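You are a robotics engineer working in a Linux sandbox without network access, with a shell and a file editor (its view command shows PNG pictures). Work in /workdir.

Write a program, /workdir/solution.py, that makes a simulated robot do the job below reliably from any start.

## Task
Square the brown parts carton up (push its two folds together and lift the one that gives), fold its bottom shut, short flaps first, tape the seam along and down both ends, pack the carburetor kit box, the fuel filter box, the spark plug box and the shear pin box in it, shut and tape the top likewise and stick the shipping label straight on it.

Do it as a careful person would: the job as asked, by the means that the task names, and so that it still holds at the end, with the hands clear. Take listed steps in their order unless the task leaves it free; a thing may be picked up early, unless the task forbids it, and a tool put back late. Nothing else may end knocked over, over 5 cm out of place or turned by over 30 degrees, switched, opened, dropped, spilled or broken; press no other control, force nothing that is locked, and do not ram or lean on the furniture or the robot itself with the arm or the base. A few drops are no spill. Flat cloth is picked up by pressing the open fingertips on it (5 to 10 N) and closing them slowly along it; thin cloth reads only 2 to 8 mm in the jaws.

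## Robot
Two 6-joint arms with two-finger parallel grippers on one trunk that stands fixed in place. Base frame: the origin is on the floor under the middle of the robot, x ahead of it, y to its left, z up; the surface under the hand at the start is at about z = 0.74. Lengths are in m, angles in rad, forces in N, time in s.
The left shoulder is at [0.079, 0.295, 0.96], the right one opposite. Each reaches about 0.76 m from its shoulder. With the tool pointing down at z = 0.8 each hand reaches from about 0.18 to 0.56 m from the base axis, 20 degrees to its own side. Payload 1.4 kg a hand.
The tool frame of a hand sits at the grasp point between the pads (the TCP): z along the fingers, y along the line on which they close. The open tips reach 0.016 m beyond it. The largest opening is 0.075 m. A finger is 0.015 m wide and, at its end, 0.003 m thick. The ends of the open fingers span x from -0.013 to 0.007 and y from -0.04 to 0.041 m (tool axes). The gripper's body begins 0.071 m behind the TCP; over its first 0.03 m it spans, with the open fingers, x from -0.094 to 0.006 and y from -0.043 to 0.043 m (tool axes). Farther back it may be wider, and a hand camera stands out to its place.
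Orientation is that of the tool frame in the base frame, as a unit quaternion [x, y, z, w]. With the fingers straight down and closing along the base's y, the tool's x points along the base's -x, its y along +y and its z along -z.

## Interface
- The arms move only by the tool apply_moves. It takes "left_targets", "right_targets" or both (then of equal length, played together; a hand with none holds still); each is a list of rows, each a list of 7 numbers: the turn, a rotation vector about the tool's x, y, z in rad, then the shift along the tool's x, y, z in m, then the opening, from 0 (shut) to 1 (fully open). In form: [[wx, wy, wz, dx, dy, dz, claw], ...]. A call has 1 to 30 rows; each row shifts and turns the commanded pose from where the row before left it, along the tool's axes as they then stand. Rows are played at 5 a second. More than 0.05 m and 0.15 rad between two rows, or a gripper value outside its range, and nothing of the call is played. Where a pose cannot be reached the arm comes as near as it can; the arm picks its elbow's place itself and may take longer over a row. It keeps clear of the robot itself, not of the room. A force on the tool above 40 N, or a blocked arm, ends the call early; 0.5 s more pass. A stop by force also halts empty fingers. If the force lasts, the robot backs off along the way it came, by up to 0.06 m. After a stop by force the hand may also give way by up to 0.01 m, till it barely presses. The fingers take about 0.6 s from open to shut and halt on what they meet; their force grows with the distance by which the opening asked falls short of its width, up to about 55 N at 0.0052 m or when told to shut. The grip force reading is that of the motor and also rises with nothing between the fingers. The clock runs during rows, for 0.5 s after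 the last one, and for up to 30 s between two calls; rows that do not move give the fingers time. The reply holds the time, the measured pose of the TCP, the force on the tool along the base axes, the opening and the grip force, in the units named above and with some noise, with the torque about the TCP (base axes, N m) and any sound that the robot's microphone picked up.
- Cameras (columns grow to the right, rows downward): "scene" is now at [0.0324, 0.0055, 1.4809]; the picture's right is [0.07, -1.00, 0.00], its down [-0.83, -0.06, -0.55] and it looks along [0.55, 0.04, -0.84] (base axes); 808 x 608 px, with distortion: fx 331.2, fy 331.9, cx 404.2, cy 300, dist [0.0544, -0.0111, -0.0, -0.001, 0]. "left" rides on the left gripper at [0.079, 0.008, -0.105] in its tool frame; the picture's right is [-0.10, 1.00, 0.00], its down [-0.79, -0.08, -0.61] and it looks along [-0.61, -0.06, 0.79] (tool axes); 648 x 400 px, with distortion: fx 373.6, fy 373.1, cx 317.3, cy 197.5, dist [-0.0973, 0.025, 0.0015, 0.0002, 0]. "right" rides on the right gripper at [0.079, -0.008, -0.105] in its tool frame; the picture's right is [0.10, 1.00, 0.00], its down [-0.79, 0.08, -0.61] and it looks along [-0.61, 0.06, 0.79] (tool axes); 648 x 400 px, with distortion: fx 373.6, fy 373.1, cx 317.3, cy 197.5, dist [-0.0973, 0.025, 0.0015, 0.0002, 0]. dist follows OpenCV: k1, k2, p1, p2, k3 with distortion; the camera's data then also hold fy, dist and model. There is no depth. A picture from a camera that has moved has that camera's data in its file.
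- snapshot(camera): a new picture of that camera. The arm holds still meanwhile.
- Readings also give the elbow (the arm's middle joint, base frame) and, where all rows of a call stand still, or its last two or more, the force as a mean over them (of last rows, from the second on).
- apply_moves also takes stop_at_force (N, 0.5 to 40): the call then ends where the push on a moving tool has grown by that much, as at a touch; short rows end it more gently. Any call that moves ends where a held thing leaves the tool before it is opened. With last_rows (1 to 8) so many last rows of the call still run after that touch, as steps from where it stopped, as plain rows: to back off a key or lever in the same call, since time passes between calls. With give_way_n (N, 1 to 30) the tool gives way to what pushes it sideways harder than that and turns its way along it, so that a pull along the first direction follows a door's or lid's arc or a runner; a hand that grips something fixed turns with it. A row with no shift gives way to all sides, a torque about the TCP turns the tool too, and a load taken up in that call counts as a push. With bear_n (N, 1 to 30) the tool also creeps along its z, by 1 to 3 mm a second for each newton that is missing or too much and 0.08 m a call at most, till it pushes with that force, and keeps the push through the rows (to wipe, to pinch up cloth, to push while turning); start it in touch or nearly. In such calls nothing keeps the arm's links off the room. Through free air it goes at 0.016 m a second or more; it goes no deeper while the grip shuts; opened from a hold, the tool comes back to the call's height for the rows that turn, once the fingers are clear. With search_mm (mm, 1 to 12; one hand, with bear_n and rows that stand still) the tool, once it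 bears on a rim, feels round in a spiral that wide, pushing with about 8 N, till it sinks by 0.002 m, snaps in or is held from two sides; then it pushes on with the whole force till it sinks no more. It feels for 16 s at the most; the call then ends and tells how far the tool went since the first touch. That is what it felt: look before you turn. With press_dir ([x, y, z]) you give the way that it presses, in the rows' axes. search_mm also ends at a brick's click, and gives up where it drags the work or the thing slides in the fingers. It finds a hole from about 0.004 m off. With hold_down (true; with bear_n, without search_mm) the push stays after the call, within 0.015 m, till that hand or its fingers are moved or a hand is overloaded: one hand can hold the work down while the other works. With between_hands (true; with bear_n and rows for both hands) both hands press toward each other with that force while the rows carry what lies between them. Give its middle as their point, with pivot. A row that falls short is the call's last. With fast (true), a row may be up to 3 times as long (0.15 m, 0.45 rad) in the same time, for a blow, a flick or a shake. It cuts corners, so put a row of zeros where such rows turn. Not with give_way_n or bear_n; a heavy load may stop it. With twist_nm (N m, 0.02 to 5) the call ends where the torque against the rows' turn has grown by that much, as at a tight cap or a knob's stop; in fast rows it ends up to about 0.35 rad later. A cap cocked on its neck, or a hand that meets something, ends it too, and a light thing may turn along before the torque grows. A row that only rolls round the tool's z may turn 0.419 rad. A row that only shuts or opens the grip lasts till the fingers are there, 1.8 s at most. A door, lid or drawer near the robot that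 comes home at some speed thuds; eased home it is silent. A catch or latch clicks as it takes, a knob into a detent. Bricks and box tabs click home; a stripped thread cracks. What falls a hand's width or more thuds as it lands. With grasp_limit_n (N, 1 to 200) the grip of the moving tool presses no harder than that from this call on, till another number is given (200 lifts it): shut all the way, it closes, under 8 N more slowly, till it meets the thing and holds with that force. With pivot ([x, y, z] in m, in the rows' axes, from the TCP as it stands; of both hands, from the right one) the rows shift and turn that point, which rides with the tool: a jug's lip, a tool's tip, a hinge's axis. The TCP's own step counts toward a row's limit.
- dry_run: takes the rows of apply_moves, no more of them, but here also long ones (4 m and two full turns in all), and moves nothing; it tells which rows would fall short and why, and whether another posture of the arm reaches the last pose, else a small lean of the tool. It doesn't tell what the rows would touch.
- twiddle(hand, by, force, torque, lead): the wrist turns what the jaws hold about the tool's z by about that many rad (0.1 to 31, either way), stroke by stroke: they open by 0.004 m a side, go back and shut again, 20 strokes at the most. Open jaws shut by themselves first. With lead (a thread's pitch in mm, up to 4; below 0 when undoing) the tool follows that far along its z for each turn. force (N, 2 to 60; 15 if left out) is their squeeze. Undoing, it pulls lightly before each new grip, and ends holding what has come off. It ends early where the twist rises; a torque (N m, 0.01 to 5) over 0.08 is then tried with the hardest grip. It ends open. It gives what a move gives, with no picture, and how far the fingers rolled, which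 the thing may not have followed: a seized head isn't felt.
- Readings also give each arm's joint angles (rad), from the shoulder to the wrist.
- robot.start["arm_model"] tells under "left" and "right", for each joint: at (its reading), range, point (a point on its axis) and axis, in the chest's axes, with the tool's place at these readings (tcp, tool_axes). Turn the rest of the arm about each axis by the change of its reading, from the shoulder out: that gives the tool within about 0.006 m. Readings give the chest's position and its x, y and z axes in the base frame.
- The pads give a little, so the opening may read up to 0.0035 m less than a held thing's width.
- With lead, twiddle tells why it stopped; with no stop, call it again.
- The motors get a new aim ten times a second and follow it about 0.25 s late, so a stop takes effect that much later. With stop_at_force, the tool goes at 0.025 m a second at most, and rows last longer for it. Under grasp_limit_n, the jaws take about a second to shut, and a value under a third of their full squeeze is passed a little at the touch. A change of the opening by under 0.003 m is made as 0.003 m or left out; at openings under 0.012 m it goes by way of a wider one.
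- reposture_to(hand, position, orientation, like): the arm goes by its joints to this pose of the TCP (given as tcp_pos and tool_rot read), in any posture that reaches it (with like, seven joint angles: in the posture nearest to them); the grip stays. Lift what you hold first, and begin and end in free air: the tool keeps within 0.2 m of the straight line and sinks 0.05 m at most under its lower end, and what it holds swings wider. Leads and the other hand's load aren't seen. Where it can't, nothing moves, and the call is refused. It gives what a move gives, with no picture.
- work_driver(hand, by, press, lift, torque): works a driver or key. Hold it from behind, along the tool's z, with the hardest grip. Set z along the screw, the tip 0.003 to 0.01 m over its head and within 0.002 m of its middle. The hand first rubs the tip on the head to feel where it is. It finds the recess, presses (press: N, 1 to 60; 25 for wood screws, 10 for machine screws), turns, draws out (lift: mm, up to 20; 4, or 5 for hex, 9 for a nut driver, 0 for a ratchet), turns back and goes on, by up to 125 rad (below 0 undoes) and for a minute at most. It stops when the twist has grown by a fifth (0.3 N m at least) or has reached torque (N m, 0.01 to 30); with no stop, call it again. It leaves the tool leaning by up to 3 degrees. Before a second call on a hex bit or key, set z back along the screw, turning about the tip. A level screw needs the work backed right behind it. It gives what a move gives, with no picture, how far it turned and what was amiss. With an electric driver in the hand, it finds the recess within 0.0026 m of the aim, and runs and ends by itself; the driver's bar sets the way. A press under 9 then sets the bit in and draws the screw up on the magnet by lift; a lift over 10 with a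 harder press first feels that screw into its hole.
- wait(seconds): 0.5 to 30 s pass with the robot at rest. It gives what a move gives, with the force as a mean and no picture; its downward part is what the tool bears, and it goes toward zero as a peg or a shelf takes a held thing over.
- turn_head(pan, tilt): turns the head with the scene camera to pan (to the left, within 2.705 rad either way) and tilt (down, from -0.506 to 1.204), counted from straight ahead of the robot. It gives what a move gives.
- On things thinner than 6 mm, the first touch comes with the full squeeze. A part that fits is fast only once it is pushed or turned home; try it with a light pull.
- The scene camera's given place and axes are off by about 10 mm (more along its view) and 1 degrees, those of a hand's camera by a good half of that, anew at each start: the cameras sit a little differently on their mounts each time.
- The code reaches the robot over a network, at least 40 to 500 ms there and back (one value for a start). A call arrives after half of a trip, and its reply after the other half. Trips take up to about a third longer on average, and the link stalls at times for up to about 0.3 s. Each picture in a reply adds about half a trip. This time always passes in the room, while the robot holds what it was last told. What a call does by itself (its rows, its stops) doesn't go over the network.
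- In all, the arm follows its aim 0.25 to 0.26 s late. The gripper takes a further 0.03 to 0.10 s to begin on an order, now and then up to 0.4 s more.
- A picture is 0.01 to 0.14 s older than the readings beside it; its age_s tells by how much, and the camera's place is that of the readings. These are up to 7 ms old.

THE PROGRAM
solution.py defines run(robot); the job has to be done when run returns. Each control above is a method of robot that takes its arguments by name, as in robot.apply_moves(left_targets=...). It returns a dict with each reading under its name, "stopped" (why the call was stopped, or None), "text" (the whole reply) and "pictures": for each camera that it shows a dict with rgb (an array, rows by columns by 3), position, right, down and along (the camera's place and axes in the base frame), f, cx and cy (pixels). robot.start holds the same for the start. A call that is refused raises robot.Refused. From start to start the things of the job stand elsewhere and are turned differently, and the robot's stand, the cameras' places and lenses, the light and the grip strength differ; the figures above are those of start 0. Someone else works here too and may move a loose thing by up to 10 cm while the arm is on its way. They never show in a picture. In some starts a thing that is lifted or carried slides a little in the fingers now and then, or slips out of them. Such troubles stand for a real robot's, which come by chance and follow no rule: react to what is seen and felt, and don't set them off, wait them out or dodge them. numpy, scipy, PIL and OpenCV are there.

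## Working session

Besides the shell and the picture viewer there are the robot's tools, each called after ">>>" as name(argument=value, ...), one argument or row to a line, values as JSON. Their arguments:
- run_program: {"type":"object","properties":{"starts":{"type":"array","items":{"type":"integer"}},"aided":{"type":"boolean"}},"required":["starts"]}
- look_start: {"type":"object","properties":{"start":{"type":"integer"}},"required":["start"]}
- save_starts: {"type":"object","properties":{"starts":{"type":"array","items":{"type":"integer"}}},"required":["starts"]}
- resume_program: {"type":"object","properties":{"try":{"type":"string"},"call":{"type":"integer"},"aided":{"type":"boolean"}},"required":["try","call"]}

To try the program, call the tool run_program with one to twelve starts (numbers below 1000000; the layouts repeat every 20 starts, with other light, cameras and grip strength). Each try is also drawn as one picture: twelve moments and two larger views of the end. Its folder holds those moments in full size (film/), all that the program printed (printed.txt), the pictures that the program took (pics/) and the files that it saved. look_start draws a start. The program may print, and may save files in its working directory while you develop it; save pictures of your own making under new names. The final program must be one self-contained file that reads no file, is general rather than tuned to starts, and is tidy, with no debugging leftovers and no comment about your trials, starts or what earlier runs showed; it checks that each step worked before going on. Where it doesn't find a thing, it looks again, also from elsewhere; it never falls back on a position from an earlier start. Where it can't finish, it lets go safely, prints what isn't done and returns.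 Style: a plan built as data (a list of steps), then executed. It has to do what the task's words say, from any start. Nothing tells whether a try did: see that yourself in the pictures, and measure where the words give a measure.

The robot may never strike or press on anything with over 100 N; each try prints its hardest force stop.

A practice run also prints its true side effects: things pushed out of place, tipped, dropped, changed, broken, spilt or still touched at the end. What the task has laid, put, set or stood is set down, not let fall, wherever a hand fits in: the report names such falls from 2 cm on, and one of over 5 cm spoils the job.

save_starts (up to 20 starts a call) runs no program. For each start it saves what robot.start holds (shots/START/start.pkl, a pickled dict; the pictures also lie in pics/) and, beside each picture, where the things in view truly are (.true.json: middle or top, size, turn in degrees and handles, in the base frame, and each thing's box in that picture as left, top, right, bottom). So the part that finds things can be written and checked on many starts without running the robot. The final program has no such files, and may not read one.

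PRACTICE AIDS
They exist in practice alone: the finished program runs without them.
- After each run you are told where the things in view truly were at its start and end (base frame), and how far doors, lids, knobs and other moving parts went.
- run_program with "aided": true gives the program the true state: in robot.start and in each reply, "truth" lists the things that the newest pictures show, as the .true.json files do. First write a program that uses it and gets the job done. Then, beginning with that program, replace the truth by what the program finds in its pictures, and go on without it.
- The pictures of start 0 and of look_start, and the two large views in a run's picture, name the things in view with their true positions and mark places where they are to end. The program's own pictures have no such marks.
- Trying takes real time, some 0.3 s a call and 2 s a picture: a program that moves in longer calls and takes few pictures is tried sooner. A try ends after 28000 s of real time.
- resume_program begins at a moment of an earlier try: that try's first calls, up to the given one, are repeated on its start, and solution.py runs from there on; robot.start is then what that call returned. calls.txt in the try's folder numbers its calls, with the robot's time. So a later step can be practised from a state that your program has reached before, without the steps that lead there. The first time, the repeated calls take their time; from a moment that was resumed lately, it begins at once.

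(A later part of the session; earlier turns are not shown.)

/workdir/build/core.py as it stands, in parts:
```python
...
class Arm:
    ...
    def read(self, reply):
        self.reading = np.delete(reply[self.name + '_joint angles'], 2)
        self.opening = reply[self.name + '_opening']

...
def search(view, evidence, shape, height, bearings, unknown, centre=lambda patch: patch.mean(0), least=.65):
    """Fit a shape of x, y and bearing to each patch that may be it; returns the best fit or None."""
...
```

View /workdir/pics/a.png

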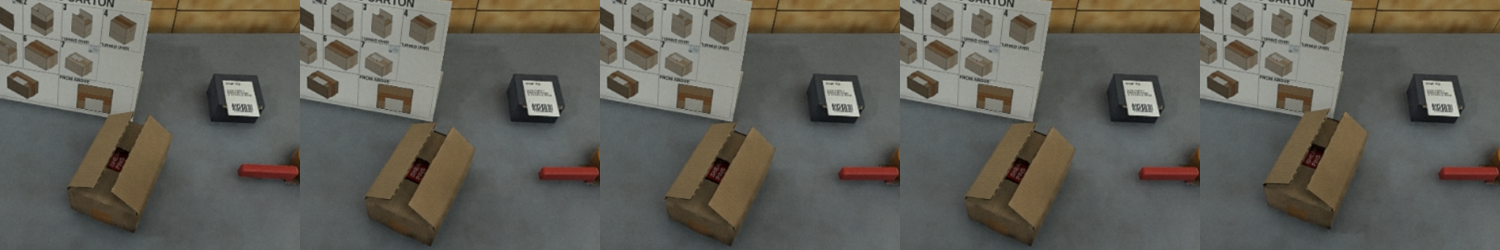

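```bash
cd /workdir; ls runs/119_start149/pics | grep scene.png | tr '\n' ' ' | cut -c1-900; cat > /tmp/a.py <<'E'
import cv2,numpy as np
a=cv2.imread('runs/119_start149/pics/808_scene.png')
cv2.imwrite('pics/a.png',cv2.resize(a[170:350,500:720],None,fx=4,fy=4,interpolation=cv2.INTER_CUBIC))
E
python3 /tmp/a.py; cat src/40_body.py
```

```text
000_scene.png 005_scene.png 007_scene.png 009_scene.png 011_scene.png 073_scene.png 074_scene.png 075_scene.png 076_scene.png 102_scene.png 103_scene.png 128_scene.png 129_scene.png 154_scene.png 155_scene.png 159_scene.png 171_scene.png 174_scene.png 195_scene.png 219_scene.png 220_scene.png 234_scene.png 249_scene.png 250_scene.png 286_scene.png 287_scene.png 288_scene.png 305_scene.png 306_scene.png 325_scene.png 328_scene.png 380_scene.png 381_scene.png 395_scene.png 396_scene.png 397_scene.png 413_scene.png 414_scene.png 415_scene.png 431_scene.png 432_scene.png 445_scene.png 446_scene.png 465_scene.png 466_scene.png 467_scene.png 494_scene.png 495_scene.png 496_scene.png 522_scene.png 523_scene.png 524_scene.png 550_scene.png 551_scene.png 552_scene.png 578_scene.png 579_scene.png 594_scene.png 609_scene.png 610_scene.png 648_scene.png 649_scene.png 650_scene.png 651_scene.png 669_
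# ---------------------------------------------------------------------------------------------
# Moving and looking
# ---------------------------------------------------------------------------------------------

class Body:
    """The robot, commanded in true places."""

    def __init__(self, robot):
        self.robot = robot
        self.left, self.right = self.arms = Arm('left', 1), Arm('right', -1)
        self.errors = {side: Calibration.USUAL[part] for side, part in Calibration.PART.items()}
        self.casts = {side: np.ones(3) for side in self.errors}
        self.sounds = []
        for arm in self.arms:
            arm.read(robot.start)
            arm.relax(robot.start)

    def call(self, name, **arguments):
        try:
            reply = getattr(self.robot, name)(**arguments)
        except self.robot.Refused as refusal:
            raise Trouble(f'the robot refused a move ({refusal})') from refusal
        if 'left_tcp_pos' in reply:
            for arm in self.arms:
                arm.read(reply)
        self.sounds += re.findall('rip|snap', ' '.join(re.findall('heard.*', reply['text'])))
        return reply

    def other(self, arm):
        return self.right if arm is self.left else self.left

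    def wait(self, seconds):
        self.call('wait', seconds=seconds)

    def calibrate(self, errors):
        self.errors = errors
        for arm in self.arms:
            arm.offset, arm.flex = errors[arm.side][6:12], errors[arm.side][12:18]

    def look(self, arm=None):
        """A picture from the head, or from a hand."""
        camera = arm.name if arm else 'scene'
        view = View(self.call('snapshot', camera=camera)['pictures'][camera], arm)
        view.place, view.axes = view.pose(self.errors[view.side])
        view.cast = self.casts[view.side]
        balls = {each: arm_balls(each.side, each.joints(), each.opening) for each in self.arms}
        view.robot = np.concatenate([balls[each][:FINGER_BALLS if each is arm else None] for each in self.arms])
        return view

    def play(self, tracks, **options):
        """Send {arm: [(TCP, axes, grip), ...]} as rows."""
        count = max(map(len, tracks.values()))
        tracks = {arm: [(*arm.aim, arm.grip), *track, *track[-1:] * (count - len(track))]
                  for arm, track in tracks.items()}
        for start in range(0, count, 30):
            parts = {arm: track[start:start + 31] for arm, track in tracks.items()}
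            rows = {arm.name + '_targets': as_rows(part) for arm, part in parts.items()}
            reply = self.call('apply_moves', **rows, **options)
            shortfalls = re.findall(r'(left|right) hand out of reach.*row (\d+).*short by ([\d.]+) m', reply['text'])
            for arm, part in parts.items():
                row = min((int(row) for _, row, _ in shortfalls), default=len(part) - 1)
                (old_point, old_turn, _), (point, turn, arm.grip) = part[row - 1:row + 1]
                short = sum(float(short) for name, _, short in shortfalls if name == arm.name)
                share = max(0, 1 - short / max(1e-6, size(point - old_point)))
                arm.aim = old_point + (point - old_point) * share, blend(old_turn, turn, share)
                if reply['stopped']:
                    arm.relax(reply)
                if reply['stopped'] or shortfalls:
                    arm.aim_known = False
            if reply['stopped']:
                raise Trouble(f'a move ended early ({reply["stopped"]})')
            if shortfalls and any(size(track[-1][0] - arm.aim[0]) > .015 for arm, track in tracks.items()):
                raise Trouble(f'the {shortfalls[0][0]} hand falls short of its goal')
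            if shortfalls:
                break

    def reset_aim(self, arm):
        """In free air, give a hand its commanded pose anew, as it is only roughly known after a stop."""
        if not arm.aim_known:
            self.call('reposture_to', hand=arm.name, position=arm.aim[0].tolist(),
                      orientation=Rotation.from_matrix(arm.aim[1]).as_quat().tolist(),
                      like=np.insert(arm.aim_joints(), 2, 0).tolist())
            arm.aim_known = True

    def move(self, goals, step=.03, swing=.12, **options):
        """Take the hands along straight lines through {arm: [goal, ...]}, in step with each other."""
        tracks = {arm: [(*arm.aim, arm.grip)] for arm in goals}
        for k in range(max(map(len, goals.values()))):
            ends, rows = {}, 1
            for arm, track in tracks.items():
                goal = goals[arm][min(k, len(goals[arm]) - 1)]
                point, turn = chain(arm.side, arm.command(goal))[:2]
                ends[arm] = point, turn, track[-1][2] if goal.grip is None else goal.grip
                rows = max(rows, math.ceil(size(point - track[-1][0]) / step),
                           math.ceil(size(to_rotvec(track[-1][1].T @ turn)) / swing))
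            for arm, (point, turn, grip) in ends.items():
                old_point, old_turn, _ = tracks[arm][-1]
                tracks[arm] += [(old_point + (point - old_point) * share, blend(old_turn, turn, share), grip)
                                for share in np.arange(1, rows + 1) / rows]
        self.play({arm: track[1:] for arm, track in tracks.items()}, **options)

    def go(self, arm, *goals, **options):
        self.move({arm: list(goals)}, **options)

    def set_grip(self, arm, grip, **options):
        self.play({arm: [(*arm.aim, grip)] * 3}, **options)

    def release(self, arm, grip):
        arm.load = arm.put_back = None
        self.set_grip(arm, grip)

    def travel(self, arm, goal, blocks=(), step=.04):
        """Take a hand through free air to a goal, by its joints and clear of everything."""
        end = arm.command(arm.ease(goal))
        grip = arm.grip if goal.grip is None else goal.grip
        route = find_route(arm, arm.aim_joints(), end, self.other(arm).balls(), blocks)
        track = []
        for a, b in zip(route, route[1:]):
            for rows in range(1, 200):
                poses = [chain(arm.side, q)[:2] for q in np.linspace(a, b, rows + 1)]
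                if all(size(p[0] - q[0]) < step and np.trace(p[1].T @ q[1]) > 1 + 2 * math.cos(3.5 * step)
                       for p, q in zip(poses, poses[1:])):
                    break
            track += [(*pose, grip) for pose in poses[1:]]
        self.play({arm: track})

    def creep(self, arm, *goals):
        """Go from goal to goal and make up for the joints' friction; returns what that adds."""
        trim = NOTHING
        for goal in goals:
            self.go(arm, goal.shifted(trim), step=.01)
            miss = goal.place - arm.point(goal.at)
            trim = (trim + .5 * miss).clip(-.012, .012)
            note('miss', miss)  #DEV
        return trim


def as_rows(track):
    return [[*map(float, to_rotvec(old_turn.T @ turn)), *map(float, (point - old_point) @ old_turn), float(grip)]
            for (old_point, old_turn, _), (point, turn, grip) in zip(track, track[1:])]


def clearance(balls, other, blocks):
    """How far an arm is from the table, the robot, the other arm and the blocks."""
    return min((balls[:, 2] - balls[:, 3]).min() - TABLE, body_gap(balls) + .015, ball_gap(balls, other) - .015,
               *(block.gap(balls) for block in blocks), 1)


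def find_route(arm, start, end, other, blocks):
    """Joints to ask for, from start to end, so that the arm keeps clear, or as clear as at the two ends."""
    def room(q):
        return clearance(arm.balls(2 * q - arm.asked(q)), other, blocks)

    ends = [(q, room(q)) for q in (start, end)]

    def shortfall(route):
        worst = 0
        for a, b in zip(route, route[1:]):
            for q in np.linspace(a, b, 3 + int(np.abs(b - a).max() / .08))[1:]:
                needed = min(.03, *(gap + .08 * max(0, np.abs(q - near).max() - .1) - .003 for near, gap in ends))
                worst = max(worst, needed - room(q))
                if worst > best[0]:
                    return worst
        return worst

    def lifted(q, rise):
        point, turn = chain(arm.side, q)[:2]
        return np.clip(solve_joints(arm.side, point + Z * rise, turn), LOW + SPARE, HIGH - SPARE)

    routes = [[start, end]]
    for rise in (.05, .1, .16, .23):
        routes += [[start, lifted((start + end) / 2, rise), end], [start, lifted(start, rise), end],
                   [start, lifted(end, rise), end], [start, lifted(start, rise), lifted(end, rise), end]]
    chance = np.random.default_rng(0)
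    for _ in range(60):
        via = np.clip(lifted((start + end) / 2, .12) + chance.normal(0, .35, 6), LOW + SPARE, HIGH - SPARE)
        routes.append([start, lifted(start, .07), via, lifted(end, .07), end])
    best = (.02, None)
    for route in routes:
        best = min(best, (shortfall(route), route), key=lambda pair: pair[0])
        if best[0] <= 0:
            break
    if best[1] is None:
        raise Trouble(f'the {arm.name} hand finds no free way')
    return best[1]
```

View /workdir/pics/a.png

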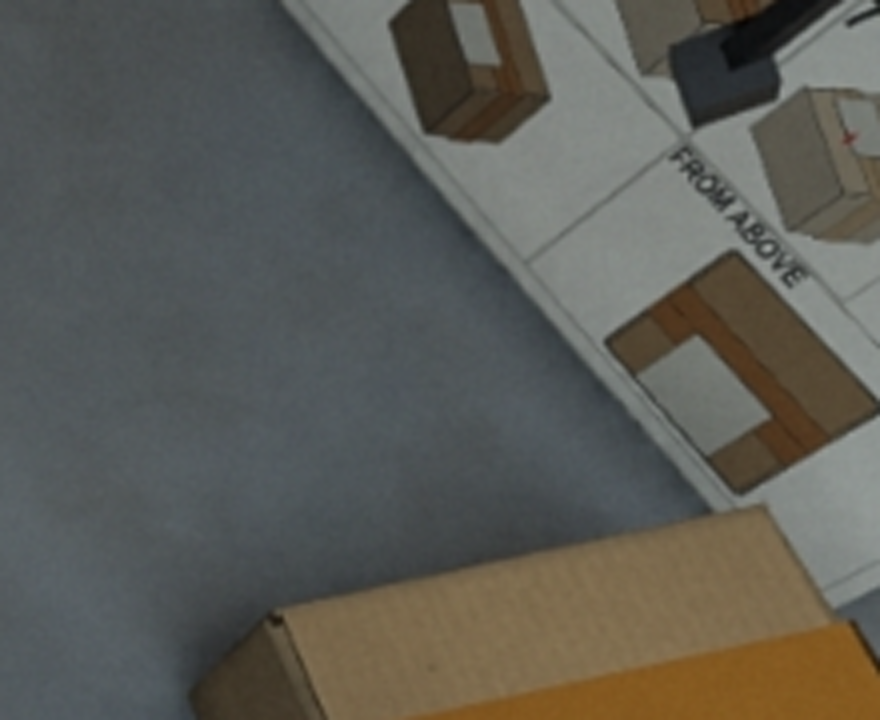

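```bash
cd /workdir; ls runs/119_start149/pics | grep scene.png | tail -32 | tr '\n' ' ' | sed 's/_scene.png//g'; cat > /tmp/a.py <<'E'
import cv2,numpy as np
a=cv2.imread('runs/119_start149/pics/804_scene.png');b=cv2.imread('runs/119_start149/pics/797_scene.png');c=cv2.imread('runs/119_start149/pics/799_scene.png')
cv2.imwrite('pics/a.png',np.hstack([cv2.resize(b[150:330,500:700],None,fx=4,fy=4,interpolation=cv2.INTER_CUBIC),cv2.resize(c[20:260,350:550],None,fx=3,fy=3,interpolation=cv2.INTER_CUBIC)]))
E
python3 /tmp/a.py
```

```text
648 649 650 651 669 672 724 725 727 729 732 736 743 745 747 750 754 761 763 765 768 772 779 781 783 786 790 797 799 801 804 808 
```

View /workdir/pics/a.png

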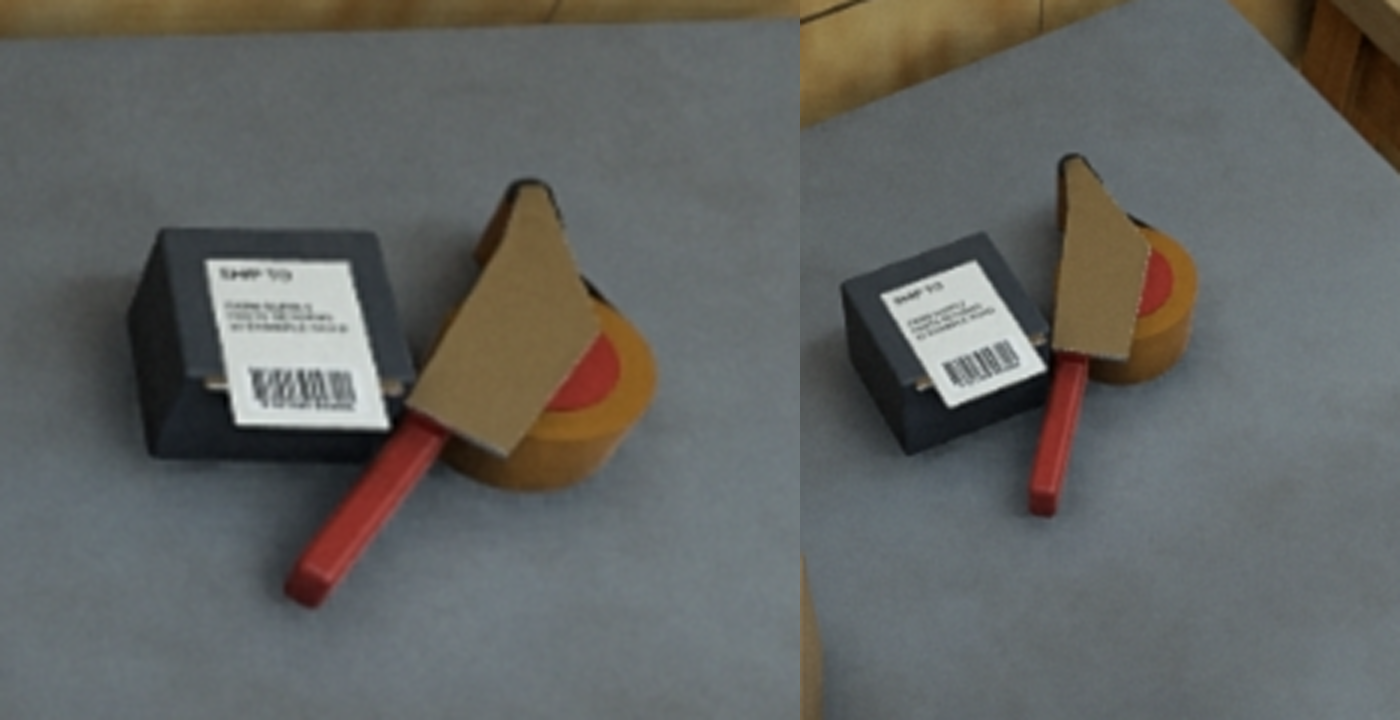

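```bash
cd /workdir; sed -n 80,330p src/62_square.py; sed -n 1,30p build/final.py
```

```text
    flat, fixed = job.flat, [block for block in job.blocks(job.flat, *job.boxes) if block.half[2]]

    def room(spot):
        block = spot.block()
        gap = min(block.floor_gap(box.block()) for box in job.boxes)
        return min(max(gap, (gap + .05) / 6), *map(block.floor_gap, fixed))

    def merit(spot):
        if room(spot) < .005:
            return room(spot) - 1
        squeeze = min(room(flat), room(spot), .015) - min(room(flat.toward(spot, share)) for share in (.25, .5, .75))
        return min(raising_ease(job, spot), 10 * room(spot) + .1, .35) - .6 * flat.way_to(spot) - 30 * max(0, squeeze)

    return max((FlatCarton(vec(x, y, TABLE), bearing) for x in np.arange(.38, .49, .015)
                for y in np.arange(-.14, .13, .02) for bearing in range(-12, 19, 5)), key=merit)


def place_flat(job):
    """Slide the flat carton to where both hands can work on it."""
    for wanted in (.13, .11, .07, .03):
        job.find(job.flat)
        note('ease', raising_ease(job, job.flat))  #DEV
        if raising_ease(job, job.flat) > wanted:
            return
        drag_flat(job, flat_spot(job))
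    raise Trouble('the flat carton cannot be brought within reach')


def meet_edge(body, flat, nail):
    """Bring the fingertip against the flap, or under it if it is partly raised; returns where its crease is.

    The fingertip would stick on the table, so it skims just above.
    """
    right, ahead, floor = body.right, level(flat.bearing), body.right.point(NAIL)[2] - TABLE
    body.creep(right, *[replace(nail, place=flat.point(back, -.075, floor + .004))
                        for back in (-.155, -.15, -.143, -.136, -.129, -.122)])
    lowered = at_height(right.point(NAIL), TABLE + floor + .002)
    body.go(right, replace(nail, place=lowered, push=5 * ahead - Z), step=.006)
    miss = right.point(NAIL) - flat.point(-.128, -.075, floor)
    note('edge', floor, miss @ ahead, miss[2])  #DEV
    if miss @ ahead < -.018:
        raise Trouble('the fingertip does not reach the edge of the flap')
    if miss @ ahead > .016 or miss[2] > .009:
        return flat.point(-.053, -.075, floor + .004)
    return right.point(NAIL) + ahead * Carton.FLAP


def raise_flap(job):
    """The left hand pins the flat carton, and a right fingertip bends its upper bottom flap up."""
    body, flat = job.body, job.flat
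    left, right = body.arms
    place_flat(job)
    ahead, (pin, nail) = level(flat.bearing), pin_and_nail(flat)
    job.travel(left, pin.shifted(Z * .04))
    job.travel(right, nail.shifted(Z * .04))
    job.confirm(flat)
    body.move({left: [pin, replace(pin, push=-PINNING * Z)], right: [nail, replace(nail, push=-5 * Z)]}, step=.01)
    pin = replace(pin, place=left.point())
    body.go(left, replace(pin, push=-PINNING * Z - 2 * ahead))
    crease, force, last = meet_edge(body, flat, nail), 7, None

    def ray(angle):
        return Z * sin(angle) - ahead * cos(angle)

    for _ in range(14):
        reached = atan((right.point(NAIL) - crease)[2], (crease - right.point(NAIL)) @ ahead)
        note('flap', reached, size(right.point(NAIL) - crease), force)  #DEV
        if last is not None and last < 25 and reached > last + 35 and size(right.point(NAIL) - crease) > .065:
            raise Trouble('the fingertip has slipped off the flap')
        if reached > 70:
            break
        if last is not None and reached - last < 5:
            force = min(force + 1, 14)
        last, target = reached, min(reached + 12, 74)
        push = force * ray((reached + target) / 2 + 90) - 4 * ray((reached + target) / 2)
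        try:
            body.move({left: [replace(pin, push=at_height(-.6 * push, -PINNING))],
                       right: [replace(nail, place=crease + Carton.FLAP * ray(target), push=push)]}, step=.01)
        except Trouble:
            if reached < 50:
                raise
            break
    body.move({left: [replace(pin, push=-10 * Z), pin.shifted(Z * .02)],
               right: [replace(nail, place=flat.point(back, -.075, up)) for back, up in ((-.11, .06), (-.15, .05))]},
              step=.015)
    body.go(left, pin.shifted(vec(0, .15, .13)))
    body.go(right, replace(nail, place=flat.point(-.16, -.10, .13)))
    job.park()
    body.look()


def flap_hold(corner, wall, angle, **more):
    """The right hand on the raised flap, given the left end of its crease and its wall's axes."""
    inward = wall @ vec(cos(angle), 0, -sin(angle))
    return Goal(corner - wall[:, 1] * .095 - inward * .043, frame(inward, -wall[:, 1]), **more)


def pinch_flap(job):
    body, flat = job.body, job.flat
    right = body.right
    hold = flap_hold(flat.point(-.053, .03, .009), spin(Z, flat.bearing), 44, grip=.85)
    job.travel(right, hold.shifted(-hold.turn[:, 2] * .055))
    body.look(right)  #DEV
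    body.go(right, hold, step=.01)
    body.set_grip(right, 0, grasp_limit_n=200)
    body.look(right)  #DEV
    if not .0012 < right.opening < .009:
        raise Trouble('the flap is not between the fingers')
    right.put_back = partial(lay_flat, body, hold)


def lay_flat(body, hold):
    right = body.right
    if right.opening > .001:
        body.go(right, hold.shifted(Z * .08, grip=0), replace(hold, grip=0), step=.015)
    body.release(right, hold.grip)
    body.go(right, right.here().shifted(-right.turn()[:, 2] * .055), step=.015)


def unfolding(share):
    """The held wall's corner and axes, and the axes of the wall beside it, part way through."""
    def part(first, last):
        return first + (last - first) * share

    beside = spin(Z, part(5, 50)) @ spin(Y, part(8, 34)) @ spin(X, -part(12, 16))
    corner = vec(part(.33, .45), part(-.06, -.01), part(.96, 1.09) + .4 * share * (1 - share))
    return corner, beside @ spin(X, 176 * share), beside


def unfold(job):
    """Lift the carton by the flap and roll it against the left hand, so that its folds close in."""
    body = job.body
    left, right = body.arms

    def hands(share, lead):
        corner, wall, beside = unfolding(share)
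        post = Goal(corner + beside @ vec(.035, .105, .005 - lead), tool(-62 - 6 * share, 46 + 20 * share, -45), 0)
        return post, flap_hold(corner, wall, 36, grip=0)

    post, hold = hands(0, -.05)
    body.go(right, right.here().shifted(Z * .08), hold)
    body.travel(left, post.shifted(vec(0, .08, .03)), job.blocks())
    body.go(left, post)
    for shares in ((0, .1, .2, .3), (.4, .5, .6), (.7, .8, .9, 1)):
        posts, holds = zip(*[hands(share, .015 * share) for share in shares])
        body.move({left: posts, right: holds}, step=.02)
        body.look()  #DEV
    post, hold = hands(1, .04)
    body.go(left, post, step=.01)
    body.wait(4)
    body.look()  #DEV
    corner, _, beside = unfolding(1)
    yielding = [replace(post, place=corner + beside @ spin(X, angle) @ vec(.035, .105, .005)) for angle in (20, 40)]
    body.go(left, *yielding, Goal(vec(.38, .2, 1.15), tool(-50, 70, -45)), step=.02)
    job.park(left)
    body.look()  #DEV


def stand_up(job):
    """Stand the squared carton bottom up, bend the held flap straight again and let go."""
    body = job.body
    right = body.right
    carton = Carton(*job.poses['working'], np.zeros(4))
    wall = np.c_[-Z, carton.along, -carton.across]
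    corner = carton.point(Carton.LENGTH / 2, -Carton.WIDTH / 2, -Carton.BOARD)
    start, lying, _ = unfolding(1)
    body.go(right, *[flap_hold(start + (corner + Z * .035 - start) * share, blend(lying, wall, share), 36)
                     for share in (.25, .5, .75, 1)])
    body.look()  #DEV
    body.go(right, flap_hold(corner - Z * .005, wall, 35), step=.01)
    right.put_back = None
    corner = corner - Z * .005 + right.point() - flap_hold(corner - Z * .005, wall, 35).place
    body.go(right, *[flap_hold(corner, wall, angle, push=-5 * Z) for angle in (35, 25, 15, 5)], step=.01)
    body.look()  #DEV
    here = right.here()
    body.go(right, here)
    body.set_grip(right, .8)
    body.go(right, here.shifted(Z * .03), here.shifted(vec(-.01, -.03, .06)), step=.015)
    job.carton = carton
    job.park()
    job.see_carton()


"""Square a flat carton, shut and tape its bottom, pack four boxes, shut and tape its top, label it.

The job is the list PLAN at the end of this file. Lengths are in m, forces in N and angles in
degrees, except for joint angles, which are in rad. All places are in the robot's base frame.
"""
import math
import re
from collections import Counter
from dataclasses import astuple, dataclass, field, replace
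from functools import partial
from itertools import product

import cv2
import numpy as np
from scipy.linalg import block_diag
from scipy.ndimage import binary_dilation, binary_erosion, binary_fill_holes, binary_opening
from scipy.optimize import minimize
from scipy.spatial.transform import Rotation


class Trouble(Exception):
    """A step did not go as it should."""


# ---------------------------------------------------------------------------------------------
# Geometry
# ---------------------------------------------------------------------------------------------

X, Y, Z = np.eye(3)
NOTHING = np.zeros(3)
```

```bash
cd /workdir; python3 - <<'E'
import glob,re,collections
n=0
for f in sorted(glob.glob('runs/*/log.txt')):
    r=int(f.split('/')[1][:3])
    if r<79: continue
    L=open(f,errors='ignore').read().split('\n')
    step=''
    end=[l for l in L if l.startswith('END')]
    if any('== 26' in l or '== 27' in l for l in L): n+=1
    for i,l in enumerate(L):
        if l.startswith('== '): step=l[3:40].split('(')[0]
        if (l.startswith('TROUBLE') or l.startswith('FAIL')) and 'held thing left' in l:
            print(f.split('/')[1],step,'|',re.search(r'row \d+ \(\w+',l).group(0) if 'row' in l else '',' '.join(re.findall(r'(\w+):\d+',L[i+1])[2:5]),'|',end[-1][:30] if end else '')
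print(n)
E
```

```text
081_start17 1 move the boxes out of the way  | row 6 (left travel put_box move_box | END FAIL 11 t 859 real 1046
082_start16 10 tape the bottom  | row 5 (right start tape carry_out | END FAIL 10 t 1010 real 1147
082_start16 10 tape the bottom  | row 1 (left roll start tape | END FAIL 10 t 1010 real 1147
085_start16 8 turn the tape gun round  | row 15 (right lay_gun turn_gun carry_out | END FAIL 22 t 1957 real 2162
086_start16 1 move the boxes out of the way  | row 6 (left go grip_box move_box | END FAIL 22 t 1923 real 2205
094_start16 8 turn the tape gun round  | row 5 (right go grip_gun turn_gun | END done t 1602 real 1909
094_start16 17 pack the carburetor kit box  | row 6 (left go grip_box pack | END done t 1602 real 1909
094_start16 20 pack the shear pin box  | row 5 (left go grip_box move_box | END done t 1602 real 1909
096_start10 11 lay the gun down and check the bot | row 29 (right lay_gun put_gun carry_out | END FAIL 9 t 750 real 1016
096_start11 19 pack the spark plug box  | row 6 (left go grip_box pack | END done t 1319 real 1875
096_start4 28 take the label  | row 8 (right go take_label carry_out | END FAIL 28 t 1239 real 1800
096_start5 1 move the boxes out of the way  | row 3 (left go creep put_box | END done t 1298 real 1858
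096_start8 19 pack the spark plug box  | row 6 (left go grip_box pack | END FAIL 28 t 1524 real 2217
096_start8 26 put the tape gun back  | row 9 (right lay_gun return_gun carry_out | END FAIL 28 t 1524 real 2217
096_start9 1 move the boxes out of the way  | row 6 (left travel put_box move_box | END done t 1599 real 2178
096_start9 9 take the tape gun for the bottom  | row 6 (right go grip_gun take_gun | END done t 1599 real 2178
097_start10 29 put the tape gun back  | row 5 (right go lay_gun return_gun | END FAIL 31 t 1471 real 1712
097_start15 10 tape the bottom  | row 1 (right roll start tape | END FAIL 8 t 681 real 758
100_start27 21 pack the shear pin box  | row 5 (left travel pack carry_out | END done t 1406 real 1768
100_start34 29 put the tape gun back  | row 10 (right go grip_gun return_gun | END done t 1616 real 1940
105_start44 9 take the tape gun for the bottom  | row 7 (right go grip_gun take_gun | END done t 1606 real 1792
105_start49 25 take the tape gun for the top  | row 9 (right go grip_gun take_gun | END done t 1548 real 1752
105_start51 20 pack the spark plug box  | row 6 (left go grip_box pack | END done t 1444 real 1661
106_start67 1 move the boxes out of the way  | row 6 (left go grip_box move_box | END done t 1500 real 1711
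108_start67 2 take gun  | row 10 (right go grip_gun carry_out | END FAIL 2 RuntimeError('stop 
109_start26 1 move the boxes out of the way  | row 1 (left travel put_box move_box | END FAIL 1 t 265 real 298
109_start71 1 move the boxes out of the way  | row 1 (left travel put_box move_box | END done t 1484 real 1688
109_start75 21 pack the shear pin box  | row 6 (left go grip_box pack | END done t 1515 real 1727
109_start78 19 pack the fuel filter box  | row 6 (left go grip_box pack | END done t 1393 real 1613
109_start87 1 move the boxes out of the way  | row 8 (left travel put_box move_box | END done t 1857 real 2018
109_start87 19 pack the fuel filter box  | row 6 (left travel pack carry_out | END done t 1857 real 2018
110_start86 25 take the tape gun for the top  | row 9 (right go grip_gun take_gun | END done t 1996 real 2264
111_start26 10 tape the bottom  | row 1 (right roll meet_far_end start | END FAIL 8 t 658 real 737
111_start82 9 take the tape gun for the bottom  | row 8 (right go grip_gun take_gun | END done t 1545 real 1875
111_start82 21 pack the shear pin box  | row 6 (left go grip_box pack | END done t 1545 real 1875
112_start26 25 take the tape gun for the top  | row 7 (right go grip_gun take_gun | END done t 1766 real 2231
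112_start86 1 move the boxes out of the way  | row 4 (left travel put_box move_box | END done t 1739 real 2193
112_start86 18 pack the carburetor kit box  | row 6 (left go grip_box pack | END done t 1739 real 2193
112_start89 9 take the tape gun for the bottom  | row 8 (right go grip_gun take_gun | END done t 1395 real 1752
112_start90 27 lay the tape gun down  | row 5 (right go lay_gun put_gun | END done t 1377 real 1757
115_start112 20 pack the spark plug box  | row 6 (left go grip_box pack | END done t 1350 real 1984
115_start88 29 put the tape gun back  | row 10 (right go grip_gun return_gun | END done t 1250 real 1901
116_start106 1 take the label  | row 4 (right go pinch_label take_label | END FAIL 1 RuntimeError('stop 
105
```

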